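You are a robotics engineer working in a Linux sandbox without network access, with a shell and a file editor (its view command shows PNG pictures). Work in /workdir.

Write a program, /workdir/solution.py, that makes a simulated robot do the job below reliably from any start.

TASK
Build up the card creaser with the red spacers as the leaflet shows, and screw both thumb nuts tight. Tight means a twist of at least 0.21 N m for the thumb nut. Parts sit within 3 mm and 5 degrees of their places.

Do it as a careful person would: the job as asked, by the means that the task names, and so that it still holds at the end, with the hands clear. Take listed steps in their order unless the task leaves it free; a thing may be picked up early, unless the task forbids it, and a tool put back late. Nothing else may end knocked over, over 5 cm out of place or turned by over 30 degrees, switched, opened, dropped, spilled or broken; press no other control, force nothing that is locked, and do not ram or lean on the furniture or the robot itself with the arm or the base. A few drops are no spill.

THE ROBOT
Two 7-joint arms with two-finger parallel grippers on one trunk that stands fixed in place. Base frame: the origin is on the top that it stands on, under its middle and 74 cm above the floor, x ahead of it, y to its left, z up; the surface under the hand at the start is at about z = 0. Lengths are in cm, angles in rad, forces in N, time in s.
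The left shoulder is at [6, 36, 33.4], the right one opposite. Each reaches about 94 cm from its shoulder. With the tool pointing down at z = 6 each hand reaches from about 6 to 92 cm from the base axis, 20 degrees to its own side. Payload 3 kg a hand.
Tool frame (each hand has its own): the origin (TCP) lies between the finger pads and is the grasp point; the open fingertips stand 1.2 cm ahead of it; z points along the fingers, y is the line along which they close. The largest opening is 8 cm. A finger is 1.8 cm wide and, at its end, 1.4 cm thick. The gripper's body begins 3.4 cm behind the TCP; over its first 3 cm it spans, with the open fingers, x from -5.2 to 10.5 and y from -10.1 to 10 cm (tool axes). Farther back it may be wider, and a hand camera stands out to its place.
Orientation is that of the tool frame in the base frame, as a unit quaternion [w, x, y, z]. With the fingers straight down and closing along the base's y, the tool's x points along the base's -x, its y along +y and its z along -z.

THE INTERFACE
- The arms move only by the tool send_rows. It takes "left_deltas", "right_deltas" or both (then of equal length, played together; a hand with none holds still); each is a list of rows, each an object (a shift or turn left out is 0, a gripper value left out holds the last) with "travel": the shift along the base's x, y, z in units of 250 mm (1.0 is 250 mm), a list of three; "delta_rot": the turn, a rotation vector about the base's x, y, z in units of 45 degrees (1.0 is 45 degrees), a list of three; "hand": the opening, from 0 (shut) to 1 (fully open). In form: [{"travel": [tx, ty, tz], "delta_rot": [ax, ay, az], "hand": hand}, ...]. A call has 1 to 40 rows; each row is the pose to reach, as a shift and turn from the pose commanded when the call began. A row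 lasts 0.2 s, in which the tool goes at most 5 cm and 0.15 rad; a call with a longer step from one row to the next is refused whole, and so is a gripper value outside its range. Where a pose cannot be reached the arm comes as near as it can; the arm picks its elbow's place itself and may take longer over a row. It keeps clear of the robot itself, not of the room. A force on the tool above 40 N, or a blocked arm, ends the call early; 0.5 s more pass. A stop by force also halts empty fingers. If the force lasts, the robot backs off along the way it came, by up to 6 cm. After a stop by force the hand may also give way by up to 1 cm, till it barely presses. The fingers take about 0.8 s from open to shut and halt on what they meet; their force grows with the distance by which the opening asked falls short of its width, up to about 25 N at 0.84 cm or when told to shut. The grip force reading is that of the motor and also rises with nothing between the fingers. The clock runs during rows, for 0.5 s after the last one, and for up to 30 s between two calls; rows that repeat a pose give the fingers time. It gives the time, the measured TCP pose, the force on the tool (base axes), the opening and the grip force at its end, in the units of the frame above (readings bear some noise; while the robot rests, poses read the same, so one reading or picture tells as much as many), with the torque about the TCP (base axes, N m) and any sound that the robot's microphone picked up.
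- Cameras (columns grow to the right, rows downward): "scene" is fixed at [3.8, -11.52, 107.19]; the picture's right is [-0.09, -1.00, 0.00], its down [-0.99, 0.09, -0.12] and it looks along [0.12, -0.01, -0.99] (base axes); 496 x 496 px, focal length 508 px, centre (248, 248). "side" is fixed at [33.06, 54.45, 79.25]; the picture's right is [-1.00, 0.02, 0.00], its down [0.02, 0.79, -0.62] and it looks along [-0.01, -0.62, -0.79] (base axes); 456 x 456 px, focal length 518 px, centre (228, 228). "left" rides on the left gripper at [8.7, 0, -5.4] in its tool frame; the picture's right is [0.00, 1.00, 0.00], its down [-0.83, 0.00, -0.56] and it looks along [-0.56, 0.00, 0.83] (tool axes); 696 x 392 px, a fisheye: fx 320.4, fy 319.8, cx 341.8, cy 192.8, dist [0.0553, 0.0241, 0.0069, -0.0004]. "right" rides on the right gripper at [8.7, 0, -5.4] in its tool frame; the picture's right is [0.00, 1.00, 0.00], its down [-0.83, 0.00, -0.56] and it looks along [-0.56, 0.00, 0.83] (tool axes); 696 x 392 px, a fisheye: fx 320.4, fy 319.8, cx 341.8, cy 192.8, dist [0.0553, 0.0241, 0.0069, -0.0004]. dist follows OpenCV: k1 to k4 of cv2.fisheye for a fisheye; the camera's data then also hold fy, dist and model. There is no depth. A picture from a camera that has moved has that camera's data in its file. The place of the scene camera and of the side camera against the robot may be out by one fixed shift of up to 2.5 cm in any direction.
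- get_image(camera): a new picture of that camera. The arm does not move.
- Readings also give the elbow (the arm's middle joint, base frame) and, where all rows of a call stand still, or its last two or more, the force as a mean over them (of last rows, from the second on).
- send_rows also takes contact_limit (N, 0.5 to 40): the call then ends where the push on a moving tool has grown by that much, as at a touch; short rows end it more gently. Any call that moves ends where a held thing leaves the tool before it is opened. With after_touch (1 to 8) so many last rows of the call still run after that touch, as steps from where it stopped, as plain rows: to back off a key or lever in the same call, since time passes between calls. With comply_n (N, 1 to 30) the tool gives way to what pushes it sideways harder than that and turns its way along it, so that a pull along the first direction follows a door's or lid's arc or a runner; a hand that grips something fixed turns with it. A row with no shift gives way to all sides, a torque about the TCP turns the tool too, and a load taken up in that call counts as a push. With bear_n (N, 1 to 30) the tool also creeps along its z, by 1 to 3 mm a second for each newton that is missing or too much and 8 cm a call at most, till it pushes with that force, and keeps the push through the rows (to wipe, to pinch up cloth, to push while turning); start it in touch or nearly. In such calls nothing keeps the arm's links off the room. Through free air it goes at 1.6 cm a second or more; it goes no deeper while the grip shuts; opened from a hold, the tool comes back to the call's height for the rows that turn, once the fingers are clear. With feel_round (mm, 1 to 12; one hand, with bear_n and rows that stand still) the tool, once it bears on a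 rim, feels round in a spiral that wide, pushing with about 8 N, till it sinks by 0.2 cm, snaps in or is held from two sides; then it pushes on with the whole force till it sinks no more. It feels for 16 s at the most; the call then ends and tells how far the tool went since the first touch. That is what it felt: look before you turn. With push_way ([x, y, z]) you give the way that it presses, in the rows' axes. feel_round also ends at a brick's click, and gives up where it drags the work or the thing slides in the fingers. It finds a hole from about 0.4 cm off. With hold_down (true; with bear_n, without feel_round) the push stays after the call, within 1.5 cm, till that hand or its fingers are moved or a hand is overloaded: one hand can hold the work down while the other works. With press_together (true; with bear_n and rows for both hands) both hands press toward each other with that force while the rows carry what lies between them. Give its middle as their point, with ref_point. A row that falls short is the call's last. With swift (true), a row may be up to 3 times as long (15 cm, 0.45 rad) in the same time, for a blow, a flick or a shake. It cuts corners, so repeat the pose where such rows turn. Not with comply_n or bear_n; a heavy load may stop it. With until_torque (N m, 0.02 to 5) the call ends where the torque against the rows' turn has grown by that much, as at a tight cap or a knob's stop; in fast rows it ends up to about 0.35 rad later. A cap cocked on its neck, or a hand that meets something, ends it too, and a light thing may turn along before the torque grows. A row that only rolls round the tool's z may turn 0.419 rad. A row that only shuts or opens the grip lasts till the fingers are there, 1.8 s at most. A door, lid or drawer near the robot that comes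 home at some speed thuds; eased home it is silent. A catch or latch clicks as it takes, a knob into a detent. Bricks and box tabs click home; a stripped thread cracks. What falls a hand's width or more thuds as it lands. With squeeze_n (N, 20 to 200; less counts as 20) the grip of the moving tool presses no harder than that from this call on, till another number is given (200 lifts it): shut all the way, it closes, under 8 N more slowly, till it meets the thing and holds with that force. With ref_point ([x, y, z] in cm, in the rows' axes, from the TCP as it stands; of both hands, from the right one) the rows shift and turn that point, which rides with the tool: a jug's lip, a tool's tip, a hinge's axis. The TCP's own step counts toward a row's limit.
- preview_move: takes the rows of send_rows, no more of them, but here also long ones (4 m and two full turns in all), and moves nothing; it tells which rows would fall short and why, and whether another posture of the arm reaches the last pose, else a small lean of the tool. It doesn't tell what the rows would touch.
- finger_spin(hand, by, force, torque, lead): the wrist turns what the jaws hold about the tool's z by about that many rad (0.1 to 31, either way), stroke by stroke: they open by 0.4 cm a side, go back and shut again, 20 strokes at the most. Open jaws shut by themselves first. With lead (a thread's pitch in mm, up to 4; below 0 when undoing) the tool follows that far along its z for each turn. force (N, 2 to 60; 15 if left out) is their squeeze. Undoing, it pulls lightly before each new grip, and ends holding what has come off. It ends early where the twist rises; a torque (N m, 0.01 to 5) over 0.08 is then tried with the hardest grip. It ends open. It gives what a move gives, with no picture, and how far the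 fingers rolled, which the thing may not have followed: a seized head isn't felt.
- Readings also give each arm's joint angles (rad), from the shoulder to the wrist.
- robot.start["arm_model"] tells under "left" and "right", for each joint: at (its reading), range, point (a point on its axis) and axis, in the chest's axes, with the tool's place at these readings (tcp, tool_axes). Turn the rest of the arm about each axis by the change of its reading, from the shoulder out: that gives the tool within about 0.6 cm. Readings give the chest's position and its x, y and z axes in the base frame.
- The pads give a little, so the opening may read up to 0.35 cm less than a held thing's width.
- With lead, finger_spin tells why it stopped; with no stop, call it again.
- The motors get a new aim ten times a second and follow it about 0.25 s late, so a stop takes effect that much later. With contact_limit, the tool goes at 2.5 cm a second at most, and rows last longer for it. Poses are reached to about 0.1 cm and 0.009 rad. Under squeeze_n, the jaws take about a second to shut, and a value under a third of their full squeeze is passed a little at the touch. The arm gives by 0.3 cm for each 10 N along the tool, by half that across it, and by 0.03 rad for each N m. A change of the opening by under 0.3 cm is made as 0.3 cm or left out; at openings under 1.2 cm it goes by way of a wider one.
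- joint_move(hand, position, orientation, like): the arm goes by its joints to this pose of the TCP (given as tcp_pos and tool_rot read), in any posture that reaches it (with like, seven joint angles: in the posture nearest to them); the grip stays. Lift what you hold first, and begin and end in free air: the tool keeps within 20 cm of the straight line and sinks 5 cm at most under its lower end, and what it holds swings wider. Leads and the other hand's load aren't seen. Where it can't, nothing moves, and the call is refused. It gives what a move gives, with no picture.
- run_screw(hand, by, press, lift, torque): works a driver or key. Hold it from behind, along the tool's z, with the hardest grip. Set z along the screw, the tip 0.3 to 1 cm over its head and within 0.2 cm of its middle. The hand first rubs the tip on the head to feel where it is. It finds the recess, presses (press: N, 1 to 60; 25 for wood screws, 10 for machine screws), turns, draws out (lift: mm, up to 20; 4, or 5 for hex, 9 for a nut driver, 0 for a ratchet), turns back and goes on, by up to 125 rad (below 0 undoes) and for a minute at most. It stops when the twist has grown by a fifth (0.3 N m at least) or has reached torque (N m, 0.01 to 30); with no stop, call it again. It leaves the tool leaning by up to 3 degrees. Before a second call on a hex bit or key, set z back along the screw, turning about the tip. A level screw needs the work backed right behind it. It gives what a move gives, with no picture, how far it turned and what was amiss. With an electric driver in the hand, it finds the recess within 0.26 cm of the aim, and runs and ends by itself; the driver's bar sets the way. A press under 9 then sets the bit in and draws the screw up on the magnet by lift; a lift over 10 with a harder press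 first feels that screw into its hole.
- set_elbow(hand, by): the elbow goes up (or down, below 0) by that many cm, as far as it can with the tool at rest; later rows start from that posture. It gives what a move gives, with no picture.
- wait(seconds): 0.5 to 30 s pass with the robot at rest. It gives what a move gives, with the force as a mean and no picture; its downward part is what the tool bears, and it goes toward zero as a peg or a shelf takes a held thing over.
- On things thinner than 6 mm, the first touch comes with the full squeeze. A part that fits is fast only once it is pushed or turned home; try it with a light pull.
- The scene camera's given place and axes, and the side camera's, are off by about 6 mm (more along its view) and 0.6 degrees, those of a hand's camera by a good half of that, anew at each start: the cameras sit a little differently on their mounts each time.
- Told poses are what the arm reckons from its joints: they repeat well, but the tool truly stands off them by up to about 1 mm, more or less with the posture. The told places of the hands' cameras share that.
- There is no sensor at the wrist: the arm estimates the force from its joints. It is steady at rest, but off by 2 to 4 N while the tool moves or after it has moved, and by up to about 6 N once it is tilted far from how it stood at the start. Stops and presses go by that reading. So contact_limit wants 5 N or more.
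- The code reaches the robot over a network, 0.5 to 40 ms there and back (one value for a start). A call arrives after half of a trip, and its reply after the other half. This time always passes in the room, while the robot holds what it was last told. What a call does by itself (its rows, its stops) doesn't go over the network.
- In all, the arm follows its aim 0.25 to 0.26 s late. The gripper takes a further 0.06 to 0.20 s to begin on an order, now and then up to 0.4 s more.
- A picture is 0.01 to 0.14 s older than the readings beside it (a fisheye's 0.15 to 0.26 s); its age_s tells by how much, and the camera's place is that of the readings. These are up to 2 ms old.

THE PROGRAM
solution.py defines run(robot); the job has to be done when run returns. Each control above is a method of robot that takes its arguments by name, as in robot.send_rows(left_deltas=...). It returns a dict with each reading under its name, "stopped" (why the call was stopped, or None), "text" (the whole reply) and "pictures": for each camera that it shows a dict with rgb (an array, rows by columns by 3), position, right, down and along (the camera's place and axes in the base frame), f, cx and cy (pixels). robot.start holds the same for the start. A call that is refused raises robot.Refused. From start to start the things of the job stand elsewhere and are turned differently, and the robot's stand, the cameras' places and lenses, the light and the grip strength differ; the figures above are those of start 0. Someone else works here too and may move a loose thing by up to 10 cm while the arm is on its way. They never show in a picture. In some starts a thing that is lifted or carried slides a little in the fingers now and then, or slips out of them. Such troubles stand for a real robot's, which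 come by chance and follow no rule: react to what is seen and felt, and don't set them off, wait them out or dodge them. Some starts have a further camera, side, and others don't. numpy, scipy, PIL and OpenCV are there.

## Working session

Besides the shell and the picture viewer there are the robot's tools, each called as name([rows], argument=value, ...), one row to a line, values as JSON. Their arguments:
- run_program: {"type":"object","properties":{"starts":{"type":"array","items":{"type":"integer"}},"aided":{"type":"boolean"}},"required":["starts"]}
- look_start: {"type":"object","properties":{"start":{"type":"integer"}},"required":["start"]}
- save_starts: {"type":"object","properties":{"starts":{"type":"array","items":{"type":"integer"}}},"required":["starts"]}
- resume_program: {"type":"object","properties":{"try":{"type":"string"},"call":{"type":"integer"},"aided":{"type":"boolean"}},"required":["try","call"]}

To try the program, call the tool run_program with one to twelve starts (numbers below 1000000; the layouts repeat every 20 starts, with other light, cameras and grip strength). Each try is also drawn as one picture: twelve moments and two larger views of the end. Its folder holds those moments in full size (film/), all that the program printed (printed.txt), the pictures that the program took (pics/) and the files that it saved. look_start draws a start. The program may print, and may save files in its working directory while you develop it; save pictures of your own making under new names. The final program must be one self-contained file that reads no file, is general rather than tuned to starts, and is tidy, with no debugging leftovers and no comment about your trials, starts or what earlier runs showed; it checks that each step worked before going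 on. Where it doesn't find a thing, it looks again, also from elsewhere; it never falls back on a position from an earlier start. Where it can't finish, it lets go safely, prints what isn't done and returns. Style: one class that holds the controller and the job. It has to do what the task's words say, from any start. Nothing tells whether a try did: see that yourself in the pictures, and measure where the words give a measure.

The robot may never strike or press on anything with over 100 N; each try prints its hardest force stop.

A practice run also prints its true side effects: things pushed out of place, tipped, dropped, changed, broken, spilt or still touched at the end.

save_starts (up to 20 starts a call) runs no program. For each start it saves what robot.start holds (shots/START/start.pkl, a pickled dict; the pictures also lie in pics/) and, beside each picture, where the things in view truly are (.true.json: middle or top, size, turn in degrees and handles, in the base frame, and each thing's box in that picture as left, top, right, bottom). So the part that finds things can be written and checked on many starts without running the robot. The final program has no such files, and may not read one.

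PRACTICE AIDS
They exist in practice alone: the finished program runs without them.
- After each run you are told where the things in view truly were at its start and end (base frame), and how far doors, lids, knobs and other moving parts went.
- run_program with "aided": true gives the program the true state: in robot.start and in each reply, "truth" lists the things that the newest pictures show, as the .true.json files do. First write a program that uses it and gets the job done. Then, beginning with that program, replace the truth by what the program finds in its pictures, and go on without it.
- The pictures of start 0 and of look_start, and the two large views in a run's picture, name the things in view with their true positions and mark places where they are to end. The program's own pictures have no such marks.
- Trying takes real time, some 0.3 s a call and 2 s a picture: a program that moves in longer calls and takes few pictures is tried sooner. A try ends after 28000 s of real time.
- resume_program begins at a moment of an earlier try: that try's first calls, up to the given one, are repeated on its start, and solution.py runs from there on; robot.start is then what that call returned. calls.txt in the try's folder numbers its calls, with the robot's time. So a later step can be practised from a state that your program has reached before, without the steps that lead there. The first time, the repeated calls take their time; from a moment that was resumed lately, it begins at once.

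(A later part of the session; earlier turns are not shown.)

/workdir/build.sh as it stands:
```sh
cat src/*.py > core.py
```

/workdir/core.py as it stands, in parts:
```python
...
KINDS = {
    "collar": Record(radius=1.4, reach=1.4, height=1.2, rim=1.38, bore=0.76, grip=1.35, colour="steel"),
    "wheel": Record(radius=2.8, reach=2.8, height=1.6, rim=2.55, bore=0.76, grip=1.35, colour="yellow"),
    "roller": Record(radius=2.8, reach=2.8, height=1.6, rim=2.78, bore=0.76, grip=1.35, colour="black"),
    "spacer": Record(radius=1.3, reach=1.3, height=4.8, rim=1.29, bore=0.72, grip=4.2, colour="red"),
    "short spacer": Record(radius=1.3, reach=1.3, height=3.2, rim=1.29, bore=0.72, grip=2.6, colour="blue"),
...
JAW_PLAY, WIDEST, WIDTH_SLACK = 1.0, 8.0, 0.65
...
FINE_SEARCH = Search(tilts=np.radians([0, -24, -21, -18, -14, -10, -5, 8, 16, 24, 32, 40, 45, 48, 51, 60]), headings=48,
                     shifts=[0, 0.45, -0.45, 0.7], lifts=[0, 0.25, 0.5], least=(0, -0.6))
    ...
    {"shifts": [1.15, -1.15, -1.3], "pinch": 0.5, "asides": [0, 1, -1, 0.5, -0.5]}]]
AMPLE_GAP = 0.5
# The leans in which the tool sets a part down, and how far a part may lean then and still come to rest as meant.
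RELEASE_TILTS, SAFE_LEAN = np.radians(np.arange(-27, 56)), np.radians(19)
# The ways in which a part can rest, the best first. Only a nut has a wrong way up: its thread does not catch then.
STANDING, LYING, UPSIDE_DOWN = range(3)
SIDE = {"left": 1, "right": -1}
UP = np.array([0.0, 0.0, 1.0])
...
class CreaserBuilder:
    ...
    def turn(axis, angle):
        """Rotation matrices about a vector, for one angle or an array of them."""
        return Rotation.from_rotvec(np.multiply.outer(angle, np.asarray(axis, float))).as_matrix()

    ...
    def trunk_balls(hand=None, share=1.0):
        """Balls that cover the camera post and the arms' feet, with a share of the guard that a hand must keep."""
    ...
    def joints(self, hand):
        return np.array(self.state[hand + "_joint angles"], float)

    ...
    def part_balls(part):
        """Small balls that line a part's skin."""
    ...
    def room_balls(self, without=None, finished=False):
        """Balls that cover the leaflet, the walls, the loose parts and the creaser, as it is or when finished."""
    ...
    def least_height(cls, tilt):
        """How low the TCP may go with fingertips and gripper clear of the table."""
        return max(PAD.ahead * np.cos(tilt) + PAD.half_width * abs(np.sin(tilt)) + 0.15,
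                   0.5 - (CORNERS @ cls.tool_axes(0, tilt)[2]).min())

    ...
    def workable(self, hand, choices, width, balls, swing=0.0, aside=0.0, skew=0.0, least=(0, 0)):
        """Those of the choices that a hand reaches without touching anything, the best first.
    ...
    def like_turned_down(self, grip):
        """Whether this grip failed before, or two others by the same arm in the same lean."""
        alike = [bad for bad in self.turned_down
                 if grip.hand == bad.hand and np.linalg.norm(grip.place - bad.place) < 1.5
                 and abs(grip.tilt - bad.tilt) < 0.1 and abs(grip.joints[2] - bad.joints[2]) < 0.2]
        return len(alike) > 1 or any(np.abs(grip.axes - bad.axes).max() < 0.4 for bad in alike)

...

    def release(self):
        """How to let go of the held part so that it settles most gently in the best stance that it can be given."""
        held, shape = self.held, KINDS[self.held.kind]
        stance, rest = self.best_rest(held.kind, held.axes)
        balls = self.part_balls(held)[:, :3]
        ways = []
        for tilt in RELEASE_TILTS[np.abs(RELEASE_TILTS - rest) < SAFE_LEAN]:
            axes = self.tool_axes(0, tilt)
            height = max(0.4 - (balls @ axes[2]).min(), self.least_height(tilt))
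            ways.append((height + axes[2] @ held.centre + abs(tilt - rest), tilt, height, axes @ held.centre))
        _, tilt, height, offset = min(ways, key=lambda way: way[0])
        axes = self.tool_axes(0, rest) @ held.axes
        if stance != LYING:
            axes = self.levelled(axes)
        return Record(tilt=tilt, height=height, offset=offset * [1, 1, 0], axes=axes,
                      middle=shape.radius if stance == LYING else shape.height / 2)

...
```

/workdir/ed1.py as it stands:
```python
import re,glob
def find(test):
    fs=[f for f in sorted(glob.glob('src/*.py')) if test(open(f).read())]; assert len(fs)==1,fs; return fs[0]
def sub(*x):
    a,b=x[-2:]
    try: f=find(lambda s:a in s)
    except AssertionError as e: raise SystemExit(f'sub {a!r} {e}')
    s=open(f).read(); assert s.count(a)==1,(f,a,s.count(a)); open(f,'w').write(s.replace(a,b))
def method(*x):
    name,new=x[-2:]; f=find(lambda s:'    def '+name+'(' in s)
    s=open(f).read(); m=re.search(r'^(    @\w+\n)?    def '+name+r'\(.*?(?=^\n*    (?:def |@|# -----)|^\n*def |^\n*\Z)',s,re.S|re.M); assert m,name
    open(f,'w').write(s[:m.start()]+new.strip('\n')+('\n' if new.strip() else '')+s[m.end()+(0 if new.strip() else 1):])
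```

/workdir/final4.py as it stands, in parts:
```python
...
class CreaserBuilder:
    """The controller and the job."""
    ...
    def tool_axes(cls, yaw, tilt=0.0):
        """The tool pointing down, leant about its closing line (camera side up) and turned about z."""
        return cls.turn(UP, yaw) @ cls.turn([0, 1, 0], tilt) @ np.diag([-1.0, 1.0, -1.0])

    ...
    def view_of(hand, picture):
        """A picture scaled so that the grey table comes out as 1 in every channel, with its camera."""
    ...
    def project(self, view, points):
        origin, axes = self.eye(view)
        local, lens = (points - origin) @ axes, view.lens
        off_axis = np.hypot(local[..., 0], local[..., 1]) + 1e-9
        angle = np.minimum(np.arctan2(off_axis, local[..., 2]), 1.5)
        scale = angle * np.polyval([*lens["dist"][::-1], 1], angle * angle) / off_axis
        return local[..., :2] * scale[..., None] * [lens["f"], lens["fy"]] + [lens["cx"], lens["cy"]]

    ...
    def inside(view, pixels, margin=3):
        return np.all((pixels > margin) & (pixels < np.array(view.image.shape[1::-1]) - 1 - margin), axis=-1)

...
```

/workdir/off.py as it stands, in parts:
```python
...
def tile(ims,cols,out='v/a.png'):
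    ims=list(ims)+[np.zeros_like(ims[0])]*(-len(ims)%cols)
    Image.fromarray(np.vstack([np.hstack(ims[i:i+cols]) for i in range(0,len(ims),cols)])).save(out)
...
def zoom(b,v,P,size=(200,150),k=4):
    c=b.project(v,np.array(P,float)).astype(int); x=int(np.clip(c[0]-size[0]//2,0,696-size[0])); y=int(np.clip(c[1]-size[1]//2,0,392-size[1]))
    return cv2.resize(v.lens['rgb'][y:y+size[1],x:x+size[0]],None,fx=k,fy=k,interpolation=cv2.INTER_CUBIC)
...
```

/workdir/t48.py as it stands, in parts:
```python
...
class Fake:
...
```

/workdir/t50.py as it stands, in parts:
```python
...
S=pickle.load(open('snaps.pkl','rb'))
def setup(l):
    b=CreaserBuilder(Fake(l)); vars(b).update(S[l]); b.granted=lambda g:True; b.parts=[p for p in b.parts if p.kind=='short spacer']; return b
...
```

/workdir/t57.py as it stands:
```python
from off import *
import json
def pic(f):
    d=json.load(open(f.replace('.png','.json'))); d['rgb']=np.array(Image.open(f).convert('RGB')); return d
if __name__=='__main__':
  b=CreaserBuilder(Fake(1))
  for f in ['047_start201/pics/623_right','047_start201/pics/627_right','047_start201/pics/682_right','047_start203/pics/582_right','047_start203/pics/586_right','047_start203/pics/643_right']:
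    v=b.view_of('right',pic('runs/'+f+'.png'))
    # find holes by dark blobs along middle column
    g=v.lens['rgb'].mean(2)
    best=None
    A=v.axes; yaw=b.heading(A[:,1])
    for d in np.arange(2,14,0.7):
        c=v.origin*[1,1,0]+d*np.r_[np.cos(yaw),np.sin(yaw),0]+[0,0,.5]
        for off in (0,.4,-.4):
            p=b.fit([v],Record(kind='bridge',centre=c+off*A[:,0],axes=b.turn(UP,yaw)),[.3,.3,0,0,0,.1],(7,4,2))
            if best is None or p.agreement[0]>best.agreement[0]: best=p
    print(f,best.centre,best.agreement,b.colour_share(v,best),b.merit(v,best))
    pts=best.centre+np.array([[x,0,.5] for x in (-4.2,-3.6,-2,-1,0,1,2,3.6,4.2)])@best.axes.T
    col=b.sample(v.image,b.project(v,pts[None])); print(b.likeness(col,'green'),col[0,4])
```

run_program(starts=[212,213,214,215,216,218,220,222,226,231])

```text
start 212: the program ran to its end; ended at 1051 s after 560 calls; force stops 0; side effects: none; picture: runs/059_start212/film.png
truly, at the start (base frame, cm): steel collar middle [20.4, 13.6, 0.6], turned -108.0 degrees; creasing wheel middle [45.2, 28.6, 0.8], turned 157.0 degrees; long spacer middle [34.1, 37.7, 2.4], turned -20.0 degrees; creasing wheel middle [28.5, 17.9, 0.8], turned 143.0 degrees; steel collar middle [39.8, 8.3, 0.6], turned 57.0 degrees; steel collar middle [19.3, -38.4, 0.6], turned 30.0 degrees; rubber roller middle [31.4, -16.3, 0.8], turned -139.0 degrees; long spacer middle [31.1, -26.8, 2.4], turned -49.0 degrees; rubber roller middle [20.6, -22.7, 0.8], turned 123.0 degrees; steel collar middle [31.5, -4.6, 0.6], turned 155.0 degrees; shaft bridge middle [40.5, -0.6, 0.5], turned -76.0 degrees; thumb nut middle [11.9, 3.1, 0.9], turned -150.0 degrees; thumb nut middle [16.7, -11.1, 0.9], turned 98.0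 degrees; creaser leaflet middle [58.7, -2.5, 13.3], turned -90.0 degrees; short spacer middle [25.0, 29.0, 1.6], turned -90.0 degrees; short spacer middle [25.0, -35.0, 1.6], turned -90.0 degrees
truly, at the end (base frame, cm): steel collar middle [23.5, -5.9, 2.0], turned -119.0 degrees; creasing wheel middle [23.5, -0.1, 9.8], turned 111.0 degrees; long spacer middle [23.5, -5.8, 6.6], turned -34.0 degrees; creasing wheel middle [23.5, -0.2, 3.4], turned 129.0 degrees; steel collar middle [23.5, -0.2, 11.2], turned 13.0 degrees; steel collar middle [23.5, -5.9, 11.2], turned -121.0 degrees; rubber roller middle [23.5, -5.9, 3.4], turned -125.0 degrees; long spacer middle [23.5, -0.1, 6.6], turned -35.0 degrees; rubber roller middle [23.5, -5.9, 9.8], turned 137.0 degrees; steel collar middle [23.5, -0.2, 2.0], turned -132.0 degrees; shaft bridge middle [23.5, -3.0, 12.4], turned -90.0 degrees; thumb nut middle [23.5, -5.8, 13.8], turned 157.0 degrees; thumb nut middle [23.5, -0.1, 13.8], turned 91.0 degrees
The creaser is built and both nuts are tight.

start 213: the program ran to its end; ended at 1411 s after 788 calls; force stops 0; side effects: none; picture: runs/059_start213/film.png
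truly, at the start (base frame, cm): steel collar middle [12.0, 12.5, 0.6], turned -158.0 degrees; creasing wheel middle [40.6, 28.5, 0.8], turned 156.0 degrees; long spacer middle [15.9, 29.7, 2.4], turned -74.0 degrees; creasing wheel middle [32.6, 45.0, 0.8], turned -46.0 degrees; steel collar middle [26.9, 26.7, 0.6], turned 81.0 degrees; steel collar middle [17.3, -30.0, 0.6], turned 140.0 degrees; rubber roller middle [35.8, 15.7, 0.8], turned 153.0 degrees; long spacer middle [23.0, -20.0, 2.4], turned -11.0 degrees; rubber roller middle [42.0, -11.8, 0.8], turned 137.0 degrees; steel collar middle [8.2, -15.2, 0.6], turned -95.0 degrees; shaft bridge middle [31.4, 0.4, 0.5], turned -105.0 degrees; thumb nut middle [42.6, -0.6, 0.9], turned 144.0 degrees; thumb nut middle [12.7, -3.3, 0.9], turned -162.0 degrees; short spacer middle [25.0, 39.0, 1.6], turned -90.0 degrees
truly, at the end (base frame, cm): steel collar middle [23.5, 9.9, 2.0], turned 109.0 degrees; creasing wheel middle [23.5, 9.9, 3.4], turned -131.0 degrees; long spacer middle [23.5, 4.2, 6.6], turned 105.0 degrees; creasing wheel middle [23.5, 9.8, 9.8], turned 175.0 degrees; steel collar middle [23.5, 9.9, 11.2], turned 129.0 degrees; steel collar middle [23.5, 4.1, 11.2], turned 134.0 degrees; rubber roller middle [23.5, 4.1, 3.4], turned 170.0 degrees; long spacer middle [23.5, 9.9, 6.6], turned 19.0 degrees; rubber roller middle [23.5, 4.1, 9.8], turned 136.0 degrees; steel collar middle [23.5, 4.2, 2.0], turned -75.0 degrees; shaft bridge middle [23.5, 7.0, 12.4], turned -90.0 degrees; thumb nut middle [23.5, 9.9, 13.8], turned 98.0 degrees; thumb nut middle [23.5, 4.2, 13.8], turned -47.0 degrees
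Setback: the collar is not between the fingers.
Setback: the collar slipped out of the fingers.
The creaser is built and both nuts are tight.

start 214: the program ran to its end; ended at 1440 s after 809 calls; force stops 0; side effects: none; picture: runs/059_start214/film.png
truly, at the start (base frame, cm): steel collar middle [21.3, -26.9, 0.6], turned 158.0 degrees; creasing wheel middle [24.3, 4.5, 0.8], turned -173.0 degrees; long spacer middle [43.0, 11.3, 2.4], turned 13.0 degrees; creasing wheel middle [31.2, 27.9, 0.8], turned -84.0 degrees; steel collar middle [33.8, -37.0, 0.6], turned 173.0 degrees; steel collar middle [12.2, -21.1, 0.6], turned 70.0 degrees; rubber roller middle [24.2, -34.9, 0.8], turned 44.0 degrees; long spacer middle [35.9, -29.6, 2.4], turned -125.0 degrees; rubber roller middle [36.2, -6.6, 0.8], turned 119.0 degrees; steel collar middle [4.6, -15.5, 0.6], turned -50.0 degrees; shaft bridge middle [33.8, -45.0, 0.5], turned -133.0 degrees; thumb nut middle [29.6, 15.0, 0.9], turned 92.0 degrees; thumb nut middle [11.7, -5.2, 0.9], turned -159.0 degrees; creaser leaflet middle [57.8, -13.7, 13.3], turned -92.0 degrees; short spacer middle [25.0, -45.0, 1.6], turned -90.0 degrees
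truly, at the end (base frame, cm): steel collar middle [23.5, -10.1, 11.2], turned 163.0 degrees; creasing wheel middle [23.5, -10.2, 3.4], turned -172.0 degrees; long spacer middle [23.5, -15.8, 6.6], turned -3.0 degrees; creasing wheel middle [23.5, -10.1, 9.8], turned -134.0 degrees; steel collar middle [23.5, -15.9, 2.0], turned -67.0 degrees; steel collar middle [23.5, -10.1, 2.0], turned 12.0 degrees; rubber roller middle [23.5, -15.8, 9.8], turned 58.0 degrees; long spacer middle [23.5, -10.2, 6.6], turned -109.0 degrees; rubber roller middle [23.5, -15.8, 3.4], turned 135.0 degrees; steel collar middle [23.5, -15.9, 11.2], turned -69.0 degrees; shaft bridge middle [23.5, -13.0, 12.4], turned -90.0 degrees; thumb nut middle [23.5, -10.1, 13.8], turned -26.0 degrees; thumb nut middle [23.5, -15.8, 13.8], turned 0.0 degrees
Setback: the wheel slipped out of the fingers.
Setback: the roller slipped out of the fingers.
Setback: the collar slipped out of the fingers.
The creaser is built and both nuts are tight.

start 215: the program ran to its end; ended at 1120 s after 617 calls; force stops 0; side effects: none; picture: runs/059_start215/film.png
truly, at the start (base frame, cm): steel collar middle [32.5, -13.2, 0.6], turned 74.0 degrees; creasing wheel middle [20.1, 39.2, 0.8], turned -106.0 degrees; long spacer middle [15.5, 21.0, 2.4], turned 144.0 degrees; creasing wheel middle [31.7, 34.0, 0.8], turned 111.0 degrees; steel collar middle [43.4, -6.0, 0.6], turned -71.0 degrees; steel collar middle [35.0, -5.0, 0.6], turned -62.0 degrees; rubber roller middle [11.8, -18.5, 0.8], turned -30.0 degrees; long spacer middle [26.4, -28.0, 2.4], turned 52.0 degrees; rubber roller middle [42.0, -28.9, 0.8], turned 104.0 degrees; steel collar middle [26.5, -22.0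, 0.6], turned -175.0 degrees; shaft bridge middle [13.6, 2.7, 0.5], turned 65.0 degrees; thumb nut middle [31.3, 7.8, 0.9], turned 178.0 degrees; thumb nut middle [36.0, 3.1, 0.9], turned -165.0 degrees; creaser leaflet middle [58.6, -11.1, 13.3], turned -87.0 degrees; short spacer middle [25.0, -35.0, 1.6], turned -90.0 degrees
truly, at the end (base frame, cm): steel collar middle [23.5, -5.9, 2.0], turned 75.0 degrees; creasing wheel middle [23.5, -0.2, 9.8], turned -165.0 degrees; long spacer middle [23.5, -0.1, 6.6], turned 131.0 degrees; creasing wheel middle [23.5, -0.1, 3.4], turned 37.0 degrees; steel collar middle [23.5, -0.2, 11.2], turned 4.0 degrees; steel collar middle [23.5, -0.2, 2.0], turned -84.0 degrees; rubber roller middle [23.5, -5.8, 9.8], turned -75.0 degrees; long spacer middle [23.5, -5.9, 6.6], turned 51.0 degrees; rubber roller middle [23.5, -5.8, 3.4], turned 49.0 degrees; steel collar middle [23.5, -5.9, 11.2], turned -160.0 degrees; shaft bridge middle [23.5, -3.0, 12.4], turned -90.0 degrees; thumb nut middle [23.5, -0.1, 13.8], turned 81.0 degrees; thumb nut middle [23.5, -5.8, 13.8], turned 127.0 degrees
The creaser is built and both nuts are tight.

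start 216: the program ran to its end; ended at 1331 s after 715 calls; force stops 0; side effects: none; picture: runs/059_start216/film.png
truly, at the start (base frame, cm): steel collar middle [11.4, 22.4, 0.6], turned -65.0 degrees; creasing wheel middle [40.7, 17.9, 0.8], turned -73.0 degrees; long spacer middle [20.4, 26.4, 2.4], turned -163.0 degrees; creasing wheel middle [31.3, 22.0, 0.8], turned -84.0 degrees; steel collar middle [41.6, -14.0, 0.6], turned 32.0 degrees; steel collar middle [39.4, -6.7, 0.6], turned -105.0 degrees; rubber roller middle [25.2, -21.4, 0.8], turned -138.0 degrees; long spacer middle [32.3, -26.1, 2.4], turned 89.0 degrees; rubber roller middle [12.6, -4.3, 0.8], turned -56.0 degrees; steel collar middle [27.2, 10.3, 0.6], turned 153.0 degrees; shaft bridge middle [8.6, -12.3, 0.5], turned 10.0 degrees; thumb nut middle [35.9, -13.9, 0.9], turned 34.0 degrees; thumb nut middle [34.0, -19.4, 0.9], turned 98.0 degrees; creaser leaflet middle [57.9, 1.6, 13.3], turned -96.0 degrees; short spacer middle [25.0, 29.0, 1.6], turned -90.0 degrees
truly, at the end (base frame, cm): steel collar middle [11.4, 22.4, 0.6], turned -65.0 degrees; creasing wheel middle [40.7, 17.9, 0.8], turned -73.0 degrees; long spacer middle [7.5, 0.8, 1.3], turned 117.0 degrees; creasing wheel middle [23.5, -0.2, 3.4], turned -99.0 degrees; steel collar middle [41.6, -14.0, 0.6], turned 32.0 degrees; steel collar middle [23.5, -5.9, 2.0], turned -45.0 degrees; rubber roller middle [25.2, -21.4, 0.8], turned -138.0 degrees; long spacer middle [23.5, -0.1, 6.6], turned 105.0 degrees; rubber roller middle [23.5, -5.9, 3.4], turned 19.0 degrees; steel collar middle [23.5, -0.2, 2.0], turned 136.0 degrees; shaft bridge middle [8.6, -12.3, 0.5], turned 10.0 degrees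; thumb nut middle [35.9, -13.9, 0.9], turned 34.0 degrees; thumb nut middle [34.0, -19.4, 0.9], turned 98.0 degrees
Setback: the spacer slipped out of the fingers.
Setback: no hand gets at a spacer.
Setback: no hand gets at a spacer.
Setback: no hand gets at a spacer.
Setback: no hand gets at a spacer.
Setback: no hand gets at a spacer.
Setback: no hand gets at a spacer.
Setback: no hand gets at a spacer.
Setback: no hand gets at a spacer.
Setback: no hand gets at a spacer.
Setback: no hand gets at a spacer.
Setback: no hand gets at a spacer.
Not done: spacer, wheel, roller, collar, collar, bridge, nut, nut

start 218: the program ran to its end; ended at 1130 s after 635 calls; force stops 0; side effects: none; picture: runs/059_start218/film.png
truly, at the start (base frame, cm): steel collar middle [29.2, 10.2, 0.6], turned -13.0 degrees; creasing wheel middle [10.0, 12.8, 0.8], turned 152.0 degrees; long spacer middle [35.5, 16.0, 2.4], turned 167.0 degrees; creasing wheel middle [44.8, 20.8, 0.8], turned 169.0 degrees; steel collar middle [38.9, -30.2, 0.6], turned -73.0 degrees; steel collar middle [12.6, 4.1, 0.6], turned -179.0 degrees; rubber roller middle [37.9, -18.6, 0.8], turned -123.0 degrees; long spacer middle [14.5, -23.5, 2.4], turned -128.0 degrees; rubber roller middle [26.1, -27.6, 0.8], turned 75.0 degrees; steel collar middle [3.1, -19.0, 0.6], turned 75.0 degrees; shaft bridge middle [31.3, -5.4, 0.5], turned 113.0 degrees; thumb nut middle [42.7, 0.3, 0.9], turned 7.0 degrees; thumb nut middle [10.3, -12.4, 0.9], turned 155.0 degrees; creaser leaflet middle [58.3, -6.3, 13.3], turned -88.0 degrees; short spacer middle [25.0, -45.0, 1.6], turned -90.0 degrees; short spacer middle [25.0, 19.0, 1.6], turned -90.0 degrees
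truly, at the end (base frame, cm): steel collar middle [23.5, -10.2, 2.0], turned -18.0 degrees; creasing wheel middle [23.5, -10.2, 9.8], turned 33.0 degrees; long spacer middle [23.5, -10.2, 6.6], turned 153.0 degrees; creasing wheel middle [23.5, -10.2, 3.4], turned 109.0 degrees; steel collar middle [23.5, -10.1, 11.2], turned 166.0 degrees; rubber roller middle [23.5, -15.9, 3.4], turned -125.0 degrees; long spacer middle [23.5, -15.9, 6.6], turned -142.0 degrees; rubber roller middle [23.5, -15.8, 9.8], turned 30.0 degrees; steel collar middle [23.5, -15.9, 11.2], turned -60.0 degrees; shaft bridge middle [23.5, -13.0, 12.4], turned 90.0 degrees; thumb nut middle [23.5, -10.1, 13.8], turned -163.0 degrees; thumb nut middle [23.5, -15.8, 13.8], turned -31.0 degrees
The creaser is built and both nuts are tight.

start 220: the program ran to its end; ended at 1305 s after 713 calls; force stops 0; side effects: none; picture: runs/059_start220/film.png
truly, at the start (base frame, cm): steel collar middle [15.7, 0.8, 0.6], turned 99.0 degrees; creasing wheel middle [17.5, 22.4, 0.8], turned 59.0 degrees; long spacer middle [38.2, 26.4, 2.4], turned -80.0 degrees; creasing wheel middle [32.6, 14.7, 0.8], turned -110.0 degrees; steel collar middle [33.4, -7.4, 0.6], turned 88.0 degrees; steel collar middle [25.2, 13.5, 0.6], turned 100.0 degrees; rubber roller middle [40.4, -9.9, 0.8], turned -103.0 degrees; long spacer middle [29.6, -45.7, 2.4], turned 34.0 degrees; rubber roller middle [30.6, -14.4, 0.8], turned 89.0 degrees; steel collar middle [9.5, -24.1, 0.6], turned -140.0 degrees; shaft bridge middle [35.4, -23.8, 0.5], turned 29.0 degrees; thumb nut middle [13.7, -14.2, 0.9], turned -8.0 degrees; thumb nut middle [33.0, -36.5, 0.9], turned -2.0 degrees; creaser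 leaflet middle [57.3, -10.5, 13.3], turned -90.0 degrees; short spacer middle [25.0, -35.0, 1.6], turned -90.0 degrees
truly, at the end (base frame, cm): steel collar middle [23.5, -0.1, 11.2], turned 2.0 degrees; creasing wheel middle [23.5, -0.1, 9.8], turned 29.0 degrees; long spacer middle [23.5, -0.2, 6.6], turned -75.0 degrees; creasing wheel middle [23.5, -0.1, 3.4], turned -110.0 degrees; steel collar middle [23.5, -5.9, 2.0], turned 127.0 degrees; steel collar middle [23.5, -0.2, 2.0], turned 87.0 degrees; rubber roller middle [23.5, -5.8, 9.8], turned -44.0 degrees; long spacer middle [23.5, -5.9, 6.6], turned -146.0 degrees; rubber roller middle [23.5, -5.8, 3.4], turned 105.0 degrees; steel collar middle [23.5, -5.9, 11.2], turned 47.0 degrees; shaft bridge middle [23.6, -3.0, 12.4], turned 90.0 degrees; thumb nut middle [23.5, -0.1, 13.8], turned -91.0 degrees; thumb nut middle [23.5, -5.8, 13.8], turned -70.0 degrees
Setback: the collar slipped out of the fingers.
Setback: the collar is not between the fingers.
The creaser is built and both nuts are tight.

start 222: the program ran to its end; ended at 1165 s after 703 calls; force stops 0; side effects: none; picture: runs/059_start222/film.png
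truly, at the start (base frame, cm): steel collar middle [14.0, 25.5, 0.6], turned -2.0 degrees; creasing wheel middle [24.6, 36.1, 0.8], turned -89.0 degrees; long spacer middle [9.6, 16.6, 2.4], turned 30.0 degrees; creasing wheel middle [33.7, 12.0, 0.8], turned -99.0 degrees; steel collar middle [31.9, 32.8, 0.6], turned 162.0 degrees; steel collar middle [10.9, 9.8, 0.6], turned 177.0 degrees; rubber roller middle [35.7, -18.4, 0.8], turned -170.0 degrees; long spacer middle [39.3, -28.4, 2.4], turned -113.0 degrees; rubber roller middle [11.4, -12.3, 0.8], turned -103.0 degrees; steel collar middle [36.2, -41.8, 0.6], turned 82.0 degrees; shaft bridge middle [24.4, 18.9, 0.5], turned -75.0 degrees; thumb nut middle [28.5, -15.3, 0.9], turned 134.0 degrees; thumb nut middle [16.7, -22.4, 0.9], turned -21.0 degrees; creaser leaflet middle [56.2, -9.7, 13.3], turned -102.0 degrees; short spacer middle [25.0, -35.0, 1.6], turned -90.0 degrees
truly, at the end (base frame, cm): steel collar middle [23.5, -5.8, 11.2], turned 96.0 degrees; creasing wheel middle [23.5, -0.1, 9.8], turned 91.0 degrees; long spacer middle [23.5, -5.8, 6.6], turned -15.0 degrees; creasing wheel middle [23.5, -0.2, 3.4], turned -101.0 degrees; steel collar middle [23.5, -0.1, 2.0], turned 147.0 degrees; steel collar middle [23.5, -0.1, 11.2], turned -123.0 degrees; rubber roller middle [23.5, -5.9, 3.4], turned 160.0 degrees; long spacer middle [23.5, -0.1, 6.6], turned 128.0 degrees; rubber roller middle [23.5, -5.9, 9.8], turned -14.0 degrees; steel collar middle [23.5, -5.9, 2.0], turned -103.0 degrees; shaft bridge middle [23.4, -3.0, 12.4], turned -90.0 degrees; thumb nut middle [23.5, -0.2, 13.8], turned 55.0 degrees; thumb nut middle [23.5, -5.9, 13.8], turned -175.0 degrees
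The creaser is built and both nuts are tight.

start 226: the program ran to its end; ended at 1011 s after 541 calls; force stops 0; side effects: none; picture: runs/059_start226/film.png
truly, at the start (base frame, cm): steel collar middle [42.9, 9.2, 0.6], turned -168.0 degrees; creasing wheel middle [10.5, 1.2, 0.8], turned 166.0 degrees; long spacer middle [27.3, 23.1, 2.4], turned -35.0 degrees; creasing wheel middle [39.8, 23.6, 0.8], turned 141.0 degrees; steel collar middle [15.9, -16.5, 0.6], turned -104.0 degrees; steel collar middle [32.7, -22.3, 0.6], turned -99.0 degrees; rubber roller middle [26.0, -26.4, 0.8], turned -96.0 degrees; long spacer middle [22.4, -14.1, 2.4], turned 49.0 degrees; rubber roller middle [39.7, -27.5, 0.8], turned -161.0 degrees; steel collar middle [32.2, -15.9, 0.6], turned -160.0 degrees; shaft bridge middle [37.3, 3.3, 0.5], turned -176.0 degrees; thumb nut middle [17.9, 18.0, 0.9], turned 1.0 degrees; thumb nut middle [35.9, -43.9, 0.9], turned 119.0 degrees; creaser leaflet middle [58.6, 8.3, 13.3], turned -88.0 degrees; short spacer middle [25.0, -35.0, 1.6], turned -90.0 degrees
truly, at the end (base frame, cm): steel collar middle [23.5, -0.1, 11.2], turned 117.0 degrees; creasing wheel middle [23.5, -0.2, 3.4], turned 113.0 degrees; long spacer middle [23.5, -5.9, 6.6], turned -49.0 degrees; creasing wheel middle [23.5, -0.2, 9.8], turned -174.0 degrees; steel collar middle [23.5, -5.8, 2.0], turned -79.0 degrees; steel collar middle [23.5, -5.8, 11.2], turned -85.0 degrees; rubber roller middle [23.5, -5.9, 9.8], turned -96.0 degrees; long spacer middle [23.5, -0.2, 6.6], turned 95.0 degrees; rubber roller middle [23.5, -5.8, 3.4], turned -163.0 degrees; steel collar middle [23.5, -0.2, 2.0], turned -112.0 degrees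; shaft bridge middle [23.5, -2.9, 12.4], turned -90.0 degrees; thumb nut middle [23.5, -0.2, 13.8], turned -106.0 degrees; thumb nut middle [23.5, -5.9, 13.8], turned 116.0 degrees
The creaser is built and both nuts are tight.

start 231: the program ran to its end; ended at 1200 s after 667 calls; force stops 0; side effects: none; picture: runs/059_start231/film.png
truly, at the start (base frame, cm): steel collar middle [36.8, 5.3, 0.6], turned 71.0 degrees; creasing wheel middle [5.9, 14.2, 0.8], turned -52.0 degrees; long spacer middle [32.4, 19.4, 2.4], turned -1.0 degrees; creasing wheel middle [35.7, -4.4, 0.8], turned 109.0 degrees; steel collar middle [10.9, 2.1, 0.6], turned -26.0 degrees; steel collar middle [12.9, -4.9, 0.6], turned 96.0 degrees; rubber roller middle [27.5, -24.8, 0.8], turned -136.0 degrees; long spacer middle [17.3, -15.8, 2.4], turned 104.0 degrees; rubber roller middle [37.6, -17.2, 0.8], turned 37.0 degrees; steel collar middle [14.0, -23.3, 0.6], turned 11.0 degrees; shaft bridge middle [9.8, -12.6, 0.5], turned 134.0 degrees; thumb nut middle [36.6, 34.8, 0.9], turned -138.0 degrees; thumb nut middle [16.7, 11.0, 0.9], turned -165.0 degrees; creaser leaflet middle [55.9, -2.7, 13.3], turned -89.0 degrees; short spacer middle [25.0, 29.0, 1.6], turned -90.0 degrees
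truly, at the end (base frame, cm): steel collar middle [23.5, -5.9, 2.0], turned 34.0 degrees; creasing wheel middle [23.5, -0.2, 9.8], turned -67.0 degrees; long spacer middle [23.5, -5.8, 6.6], turned -15.0 degrees; creasing wheel middle [23.5, -0.1, 3.4], turned -160.0 degrees; steel collar middle [23.5, -0.1, 11.2], turned -145.0 degrees; steel collar middle [23.5, -0.1, 2.0], turned 154.0 degrees; rubber roller middle [23.5, -5.8, 9.8], turned -121.0 degrees; long spacer middle [23.5, -0.2, 6.6], turned 104.0 degrees; rubber roller middle [23.5, -5.8, 3.4], turned -23.0 degrees; steel collar middle [23.5, -5.8, 11.2], turned 56.0 degrees; shaft bridge middle [23.5, -2.9, 12.4], turned 90.0 degrees; thumb nut middle [23.5, -5.9, 13.8], turned 106.0 degrees; thumb nut middle [23.5, -0.1, 13.8], turned 94.0 degrees
Setback: the wheel is not between the fingers.
The creaser is built and both nuts are tight.
```

```bash
cd /workdir; export OMP_NUM_THREADS=1; cat t50.py | head -30; cat > t62.py <<'E'
from t57 import *
import os
b=CreaserBuilder(Fake(16)); ims=[]
fs=sorted(glob.glob('runs/059_start216/pics/*_[lr]*t.png'))[-12:]
for f in fs:
    v=b.view_of(f.split('_')[-1][:-4],pic(f)); P=np.array([5,0.8,3.])
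    if b.inside(v,b.project(v,P),30): ims.append(zoom(b,v,P,(170,130),2))
tile(ims[:8],4)
E
python3 t62.py
```

```text
from off import *
import core,sys
S=pickle.load(open('snaps.pkl','rb'))
def setup(l):
    b=CreaserBuilder(Fake(l)); vars(b).update(S[l]); b.granted=lambda g:True; b.parts=[p for p in b.parts if p.kind=='short spacer']; return b
def free(b,p):
    balls=np.vstack([b.room_balls(),b.trunk_balls()]); balls=balls[balls[:,2]-balls[:,3]<2]
    return (np.linalg.norm(balls[:,:2]-p.centre[:2],axis=1)-balls[:,3]).min()-KINDS[p.kind].radius>.5 and b.floor(p.centre[:2])==0
def rate(b,p,fin,searches):
    for ch,s in searches:
        G=b.grips(p,SIDE,s,fin)
        if G:
            g=max(g.guard for g in G)
            if g>0.0: return ch
    return '?' if G else '#'
if __name__=='__main__':
    l,kind,fin=int(sys.argv[1]),sys.argv[2],int(sys.argv[3]); b=setup(l); t=time.time()
    searches=list(zip('.,o+*AKP',[FROM_ABOVE]+WIDER_SEARCHES+LAST_SEARCHES))
    print(l,kind,fin,b.base.centre)
    for x in np.arange(32,-1,-2):
        print('%3d '%x+''.join(rate(b,p,fin,searches) if free(b,p) else ' ' for y in np.arange(50,-51,-2) for p in[Record(kind=kind,centre=np.array([x,y,KINDS[kind].height/2]),axes=np.eye(3))]),flush=True)
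    print(time.time()-t)
```

View /workdir/v/a.png

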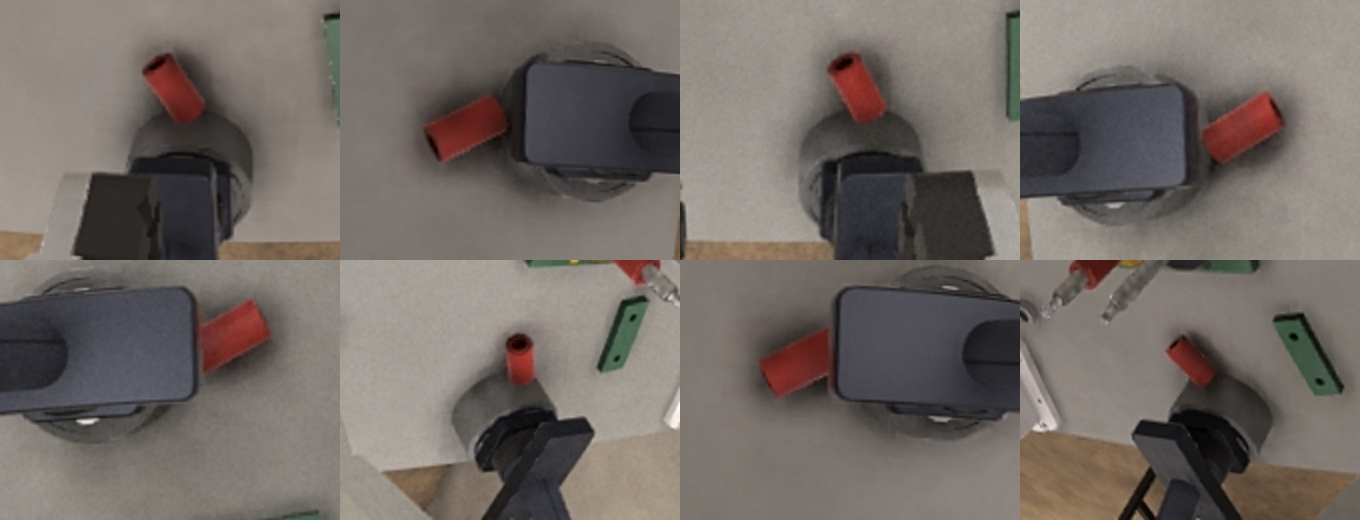

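```bash
cd /workdir; export OMP_NUM_THREADS=1; cp core.py core_before33.py; mkdir -p src_final4; cp src/*.py src_final4/; cat > ed33.py <<'E'
from ed1 import *
sub('''AMPLE_GAP = 0.5
''','''AMPLE_GAP = 0.5
# A part that no grip gets at is raked out sideways: the search for that, and the length of the stroke.
RAKE_SEARCH = FINE_SEARCH._replace(shifts=[0, 0.5, -0.5], swings=[0, 0.5, -0.5, 1, -1])
RAKE_STROKE = 6.0
''')
sub('''    def release(self):
''','''    def rakes(self, part):
        """Ways to draw a part toward the open along the closing line of the open jaws, the best first."""
        balls, width, search = self.room_balls(without=part), WIDEST - JAW_PLAY, RAKE_SEARCH
        solid = np.vstack([balls, self.trunk_balls()])
        skin = self.part_balls(part)[:, :3] - part.centre
        stroke = np.linspace(0, RAKE_STROKE, 7)[:, None]
        choices = []
        for yaw, side in product(np.linspace(0, 2 * np.pi, search.headings, endpoint=False), (1, -1)):
            ahead, pull, _ = (self.turn(UP, yaw) * [1, side, 1]).T
            track = part.centre + stroke * pull
            room = (np.linalg.norm(track[:, None] - solid[:, :3], axis=2) - solid[:, 3]).min(1)
            if room.min() > min(room[0] - 0.2, KINDS[part.kind].reach) and self.elbow_room(track[-1], solid) > 1.5:
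                foot = part.centre * [1, 1, 0] + (width / 2 - 0.4 + (skin @ pull).min()) * pull
                choices += [(foot + (shift + 0.7 * np.sin(tilt)) * ahead + self.least_height(tilt) * UP, yaw, tilt)
                            for shift, tilt in product(search.shifts, search.tilts)]
        for swing, hand in product(search.swings, SIDE) if choices else []:
            for way in self.workable(hand, choices, width, balls, swing, least=search.least):
                way.pull = way.axes[:, 1] * np.sign((way.place - part.centre) @ way.axes[:, 1])
                stops = [(place, way.yaw, way.tilt) for place in way.place + stroke * way.pull]
                if (not self.like_turned_down(way)
                        and len(self.workable(hand, stops, width, balls, swing, least=search.least)) == len(stops)):
                    yield way

    @staticmethod
    def elbow_room(spots, solid):
        solid = solid[solid[:, 2] - solid[:, 3] < 12]
        return (np.linalg.norm(spots[..., None, :2] - solid[:, :2], axis=-1) - solid[:, 3]).min(-1)

    def release(self):
''')
E
python3 ed33.py && sh build.sh && cat > t63.py <<'E'
from t50 import *
def lying(b,kind,xy,yaw): return Record(kind=kind,centre=np.r_[xy,KINDS[kind].radius],axes=b.turn(UP,yaw)@b.turn([0,1,0],np.pi/2))
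if __name__=='__main__':
  b=setup(16); print(b.base.centre)
  for n,p in ((5,lying(b,'spacer',(7.5,.8),np.radians(27))),(9,lying(b,'collar',(5.5,2.3),np.radians(22))),(9,lying(b,'collar',(5.5,2.3),np.radians(112)))):
    for i,s in enumerate(b.seats): s.filled=i<n
    t=time.time(); W=list(islice(b.rakes(p),400))
    print(p.kind,len(W),time.time()-t)
    for w in W[:2]+sorted(W,key=lambda w:-w.gap)[:3]: print('  ',w.hand,w.place,np.degrees([w.yaw,w.tilt]).round(),w.pull,'gap %.2f guard %.2f score %.2f swing %.1f'%(w.gap,w.guard,w.score,w.joints[2]))
E
python3 t63.py
```

```text
Traceback (most recent call last):
  File "/workdir/t63.py", line 4, in <module>
    b=setup(16); print(b.base.centre)
  File "/workdir/t50.py", line 5, in setup
    b=CreaserBuilder(Fake(l)); vars(b).update(S[l]); b.granted=lambda g:True; b.parts=[p for p in b.parts if p.kind=='short spacer']; return b
                                              ~^^^
KeyError: 16
```

```bash
cd /workdir; export OMP_NUM_THREADS=1; python3 -c "
from t50 import *
for k,v in S.items(): print(k,v['base'].centre,[p.centre for p in v['parts'] if p.kind=='short spacer'])"; sed -i 's/setup(16)/setup(0)/' t63.py; python3 t63.py
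```

```text
13 [23.54  6.91  0.7 ] [array([ 25.04, -25.1 ,   1.6 ]), array([25.05, 38.85,  1.6 ])]
6 [23.53 -3.06  0.7 ] [array([ 25.06, -35.08,   1.6 ]), array([25.01, 28.9 ,  1.6 ])]
17 [23.5  -2.93  0.7 ] [array([24.96, 29.02,  1.6 ]), array([ 25.05, -34.93,   1.6 ])]
7 [23.49 -2.91  0.7 ] [array([25.03, 29.15,  1.6 ]), array([ 24.95, -34.87,   1.6 ])]
19 [23.51  6.99  0.7 ] [array([ 25.05, -25.02,   1.6 ]), array([24.99, 38.93,  1.6 ])]
18 [ 23.44 -12.92   0.7 ] [array([ 24.79, -44.99,   1.6 ]), array([25.12, 19.09,  1.6 ])]
15 [23.44 -2.97  0.7 ] [array([24.97, 29.02,  1.6 ]), array([ 24.93, -34.97,   1.6 ])]
14 [ 23.48 -13.03   0.7 ] [array([25.01, 18.96,  1.6 ]), array([ 24.97, -45.03,   1.6 ])]
11 [23.47 -3.05  0.7 ] [array([24.89, 28.97,  1.6 ]), array([ 25.05, -35.09,   1.6 ])]
10 [23.52  7.06  0.7 ] [array([25.08, 39.05,  1.6 ]), array([ 24.96, -24.86,   1.6 ])]
2 [23.43 -2.96  0.7 ] [array([ 24.9 , -34.95,   1.6 ]), array([24.95, 29.04,  1.6 ])]
0 [23.46 -2.97  0.7 ] [array([24.92, 29.05,  1.6 ]), array([ 25.03, -34.93,   1.6 ])]
9 [23.52 -2.94  0.7 ] [array([25.02, 29.04,  1.6 ]), array([ 25.02, -34.9 ,   1.6 ])]
8 [ 23.45 -13.02   0.7 ] [array([24.96, 19.01,  1.6 ]), array([ 24.93, -45.01,   1.6 ])]
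5 [23.46 -3.02  0.7 ] [array([24.95, 28.98,  1.6 ]), array([ 24.97, -35.08,   1.6 ])]
1 [23.5   7.01  0.7 ] [array([ 25.05, -24.96,   1.6 ]), array([24.94, 38.94,  1.6 ])]
[23.46 -2.97  0.7 ]
spacer 0 0.6092298030853271
collar 0 0.4081389904022217
collar 3 0.9905226230621338
   right [5.08 5.25 2.95] [30. 60.] [-0.5   0.87  0.  ] gap 0.35 guard 0.40 score -0.74 swing 0.5
   right [5.08 5.25 2.95] [30. 60.] [-0.5   0.87  0.  ] gap 0.35 guard 0.40 score -0.77 swing 1.0
   right [5.08 5.25 2.95] [30. 60.] [-0.5   0.87  0.  ] gap 0.35 guard 0.40 score -0.74 swing 0.5
   right [5.08 5.25 2.95] [30. 60.] [-0.5   0.87  0.  ] gap 0.35 guard 0.40 score -0.77 swing 1.0
   right [4.64 5.   2.95] [30. 60.] [-0.5   0.87  0.  ] gap 0.14 guard 0.14 score -1.00 swing 1.0
```

```bash
cd /workdir; export OMP_NUM_THREADS=1; cat > t64.py <<'E'
from t63 import *
b=setup(0)
for i,s in enumerate(b.seats): s.filled=i<5
p=lying(b,'spacer',(7.5,.8),np.radians(27)); balls=b.room_balls(); ax=p.axes[:,2]*np.sign(p.axes[0,2])
tilts=FINE_SEARCH.tilts
for hold in (1.3,1.8,2.2):
  for skew in (0,.3,-.3,.55,-.55,.75,-.75):
    row=[]
    for aside in (0,1,-1):
        ch=[(p.centre+hold*ax+[0,0,l],np.radians(27)+q*np.pi,t) for q in (0,1) for t in tilts for l in (.1,.35,.6,.85) if 1.3+l>b.least_height(t)]
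        W=[w for h in SIDE for sw in (0,.5,-.5) for w in b.workable(h,ch,2.6,balls,sw,aside,skew,(-1,-2))]
        w=max(W,key=lambda w:w.gap,default=None)
        row.append('%5.2f %s y%4d t%3d'%(w.gap,w.hand[0],np.degrees(w.yaw),np.degrees(w.tilt)) if w else ' '*18)
    print(hold,'%5.2f'%skew,' | '.join(row))
E
python3 t64.py
```

```text
1.3  0.00                    | -0.93 l y 207 t-24 |                   
1.3  0.30                    | -0.40 l y 207 t-24 | -0.99 l y  27 t 16
1.3 -0.30                    |                    |                   
1.3  0.55                    | -0.19 l y 207 t-21 | -0.51 r y  27 t 16
1.3 -0.55                    |                    |                   
1.3  0.75                    | -0.49 l y 207 t-24 | -0.49 r y  27 t 24
1.3 -0.75                    | -0.18 r y  27 t 16 | -0.80 r y 207 t-14
1.8  0.00                    | -0.79 l y 207 t-21 |                   
1.8  0.30                    | -0.03 l y 207 t-24 | -0.66 r y  27 t  8
1.8 -0.30 -0.94 l y 207 t-24 |                    | -0.94 l y 207 t-24
1.8  0.55                    | -0.35 l y 207 t-14 | -0.40 l y  27 t 16
1.8 -0.55                    | -0.85 r y  27 t  8 | -0.90 l y 207 t-24
1.8  0.75                    | -0.33 l y 207 t-24 | -0.33 r y  27 t 24
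1.8 -0.75                    |  0.10 r y  27 t 16 | -0.47 l y 207 t-10
2.2  0.00 -0.86 l y 207 t-24 | -0.51 l y 207 t-21 | -0.86 l y 207 t-24
2.2  0.30 -0.95 l y  27 t 51 |  0.06 l y 207 t-21 | -0.73 r y  27 t  8
2.2 -0.30 -0.83 l y 207 t-21 |                    | -0.83 l y 207 t-21
2.2  0.55 -0.84 l y  27 t 51 | -0.31 l y 207 t-14 | -0.59 l y  27 t 16
2.2 -0.55                    | -0.65 r y  27 t 16 | -0.75 l y 207 t-18
2.2  0.75 -0.63 r y  27 t 51 | -0.39 l y 207 t-18 | -0.39 r y  27 t 24
2.2 -0.75                    |  0.25 r y  27 t 16 | -0.45 l y 207 t-10
```

```bash
cd /workdir; export OMP_NUM_THREADS=1; cat > t65.py <<'E'
from t63 import *
b=setup(int(sys.argv[1]))
for i,s in enumerate(b.seats): s.filled=i<10
balls=b.room_balls(); tilts=np.radians([-24,-18,-10,0,10,20,30,40,46,52]); yaws=np.radians(np.arange(0,360,10))
for x in (11,10,9,8,7,6,5,3,1):
    row=[]
    for y in np.arange(9,-10,-1.5):
        if np.hypot(x,y)<5.4: row.append(' '*9); continue
        ch=[]
        for yaw,t,side in product(yaws,tilts,(1,-1)):
            A=b.tool_axes(yaw,t); ch.append((np.array([x,y,b.least_height(t)])-(.8*A[:,2]+side*4.7*A[:,1])*[1,1,0],yaw,t))
        W=[w for h in SIDE for sw in (0,.6,-.6) for w in b.workable(h,ch,7,balls,sw,least=(-.5,-1.2))]
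        w=max(W,key=lambda w:w.gap,default=None)
        row.append('%4.1f:%-4d'%(w.gap,sum(v.gap>0 for v in W)) if w else '    #    ')
    print('%2d'%x,''.join(row),flush=True)
E
timeout 570 python3 t65.py 0 > o1.txt & timeout 570 python3 t65.py 1 > o2.txt; wait; cat o1.txt o2.txt
```

```text
11  3.5:388  3.5:286  3.2:208  3.2:173  2.6:144  2.0:70   1.4:29   0.4:19   1.0:29   1.8:44   2.0:57   2.2:78   1.8:110 
10  4.6:339  3.7:255  3.5:188  2.9:160  2.6:131  1.6:59   0.8:24   1.0:12   1.5:21   1.7:31   2.1:50   2.6:67   1.8:105 
 9  3.8:298  3.3:208  3.3:169  3.0:157  2.6:117  1.4:60   0.7:26   0.2:14   0.9:23   2.1:42   2.6:45   2.8:57   1.9:95  
 8  3.5:257  2.5:195  3.0:144  2.7:132  2.2:113  1.1:56   0.4:22   0.8:12   1.3:26   2.5:35   2.4:39   1.8:49   1.3:81  
 7  3.7:249  2.8:144  2.6:125  2.7:114  1.8:99   1.1:54   0.4:12   0.4:13   1.0:27   1.7:35   2.2:38   1.4:37   1.2:72  
 6  3.5:189  2.4:138  3.0:104  2.7:96   1.8:81   1.0:53   0.1:12   0.5:12   0.7:27   1.3:34   1.8:37   1.4:29   1.2:70  
 5  3.2:135  2.2:111  2.7:84   2.0:76   0.7:70                              0.5:5    1.3:16   1.6:21   0.8:30   0.7:57  
 3  2.1:41   1.5:33   1.7:29  -0.3:0                                                -0.4:0    1.4:11   0.8:11   2.1:22  
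 1  1.6:18   0.8:12   0.5:1                                                                   0.5:1    0.4:11   1.6:10  
11  2.5:68   2.2:54   2.1:45   1.4:33   0.8:35   1.0:31   1.1:61   1.8:110  2.7:220  3.6:280  4.1:365  5.1:527  5.3:601 
10  2.1:54   2.6:51   2.5:40   1.8:41   1.5:36   0.6:18   0.8:35   1.4:105  2.7:196  3.6:252  4.1:346  4.6:415  5.8:537 
 9  2.2:55   2.8:50   2.6:42   2.4:44   1.2:46   0.6:20   0.7:32   1.3:103  2.3:177  3.1:248  3.9:294  4.2:365  5.3:446 
 8  1.6:60   1.9:50   2.5:53   1.7:43   1.4:39   0.7:20   0.4:8    1.1:94   2.2:177  3.0:196  3.8:246  3.7:272  4.6:351 
 7  1.7:58   2.1:49   2.6:45   1.8:42   1.4:30   0.1:2    0.5:24   1.1:84   2.1:136  2.9:169  3.6:179  3.1:208  4.0:268 
 6  1.2:49   1.7:39   1.8:39   1.7:42   0.8:38   0.5:12   0.1:6    1.0:58   2.0:93   2.8:107  3.0:127  2.7:141  3.5:184 
 5  1.3:57   1.5:36   2.1:29   1.7:34   0.5:23                              0.7:69   2.1:70   2.7:84   2.3:105  3.2:131 
 3  1.4:29   1.1:27   1.4:17  -0.4:0                                                -0.4:0    1.7:29   1.5:33   2.1:40  
 1  1.6:18   0.8:12   0.5:1                                                                   0.5:1    0.4:11   1.6:16  
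```

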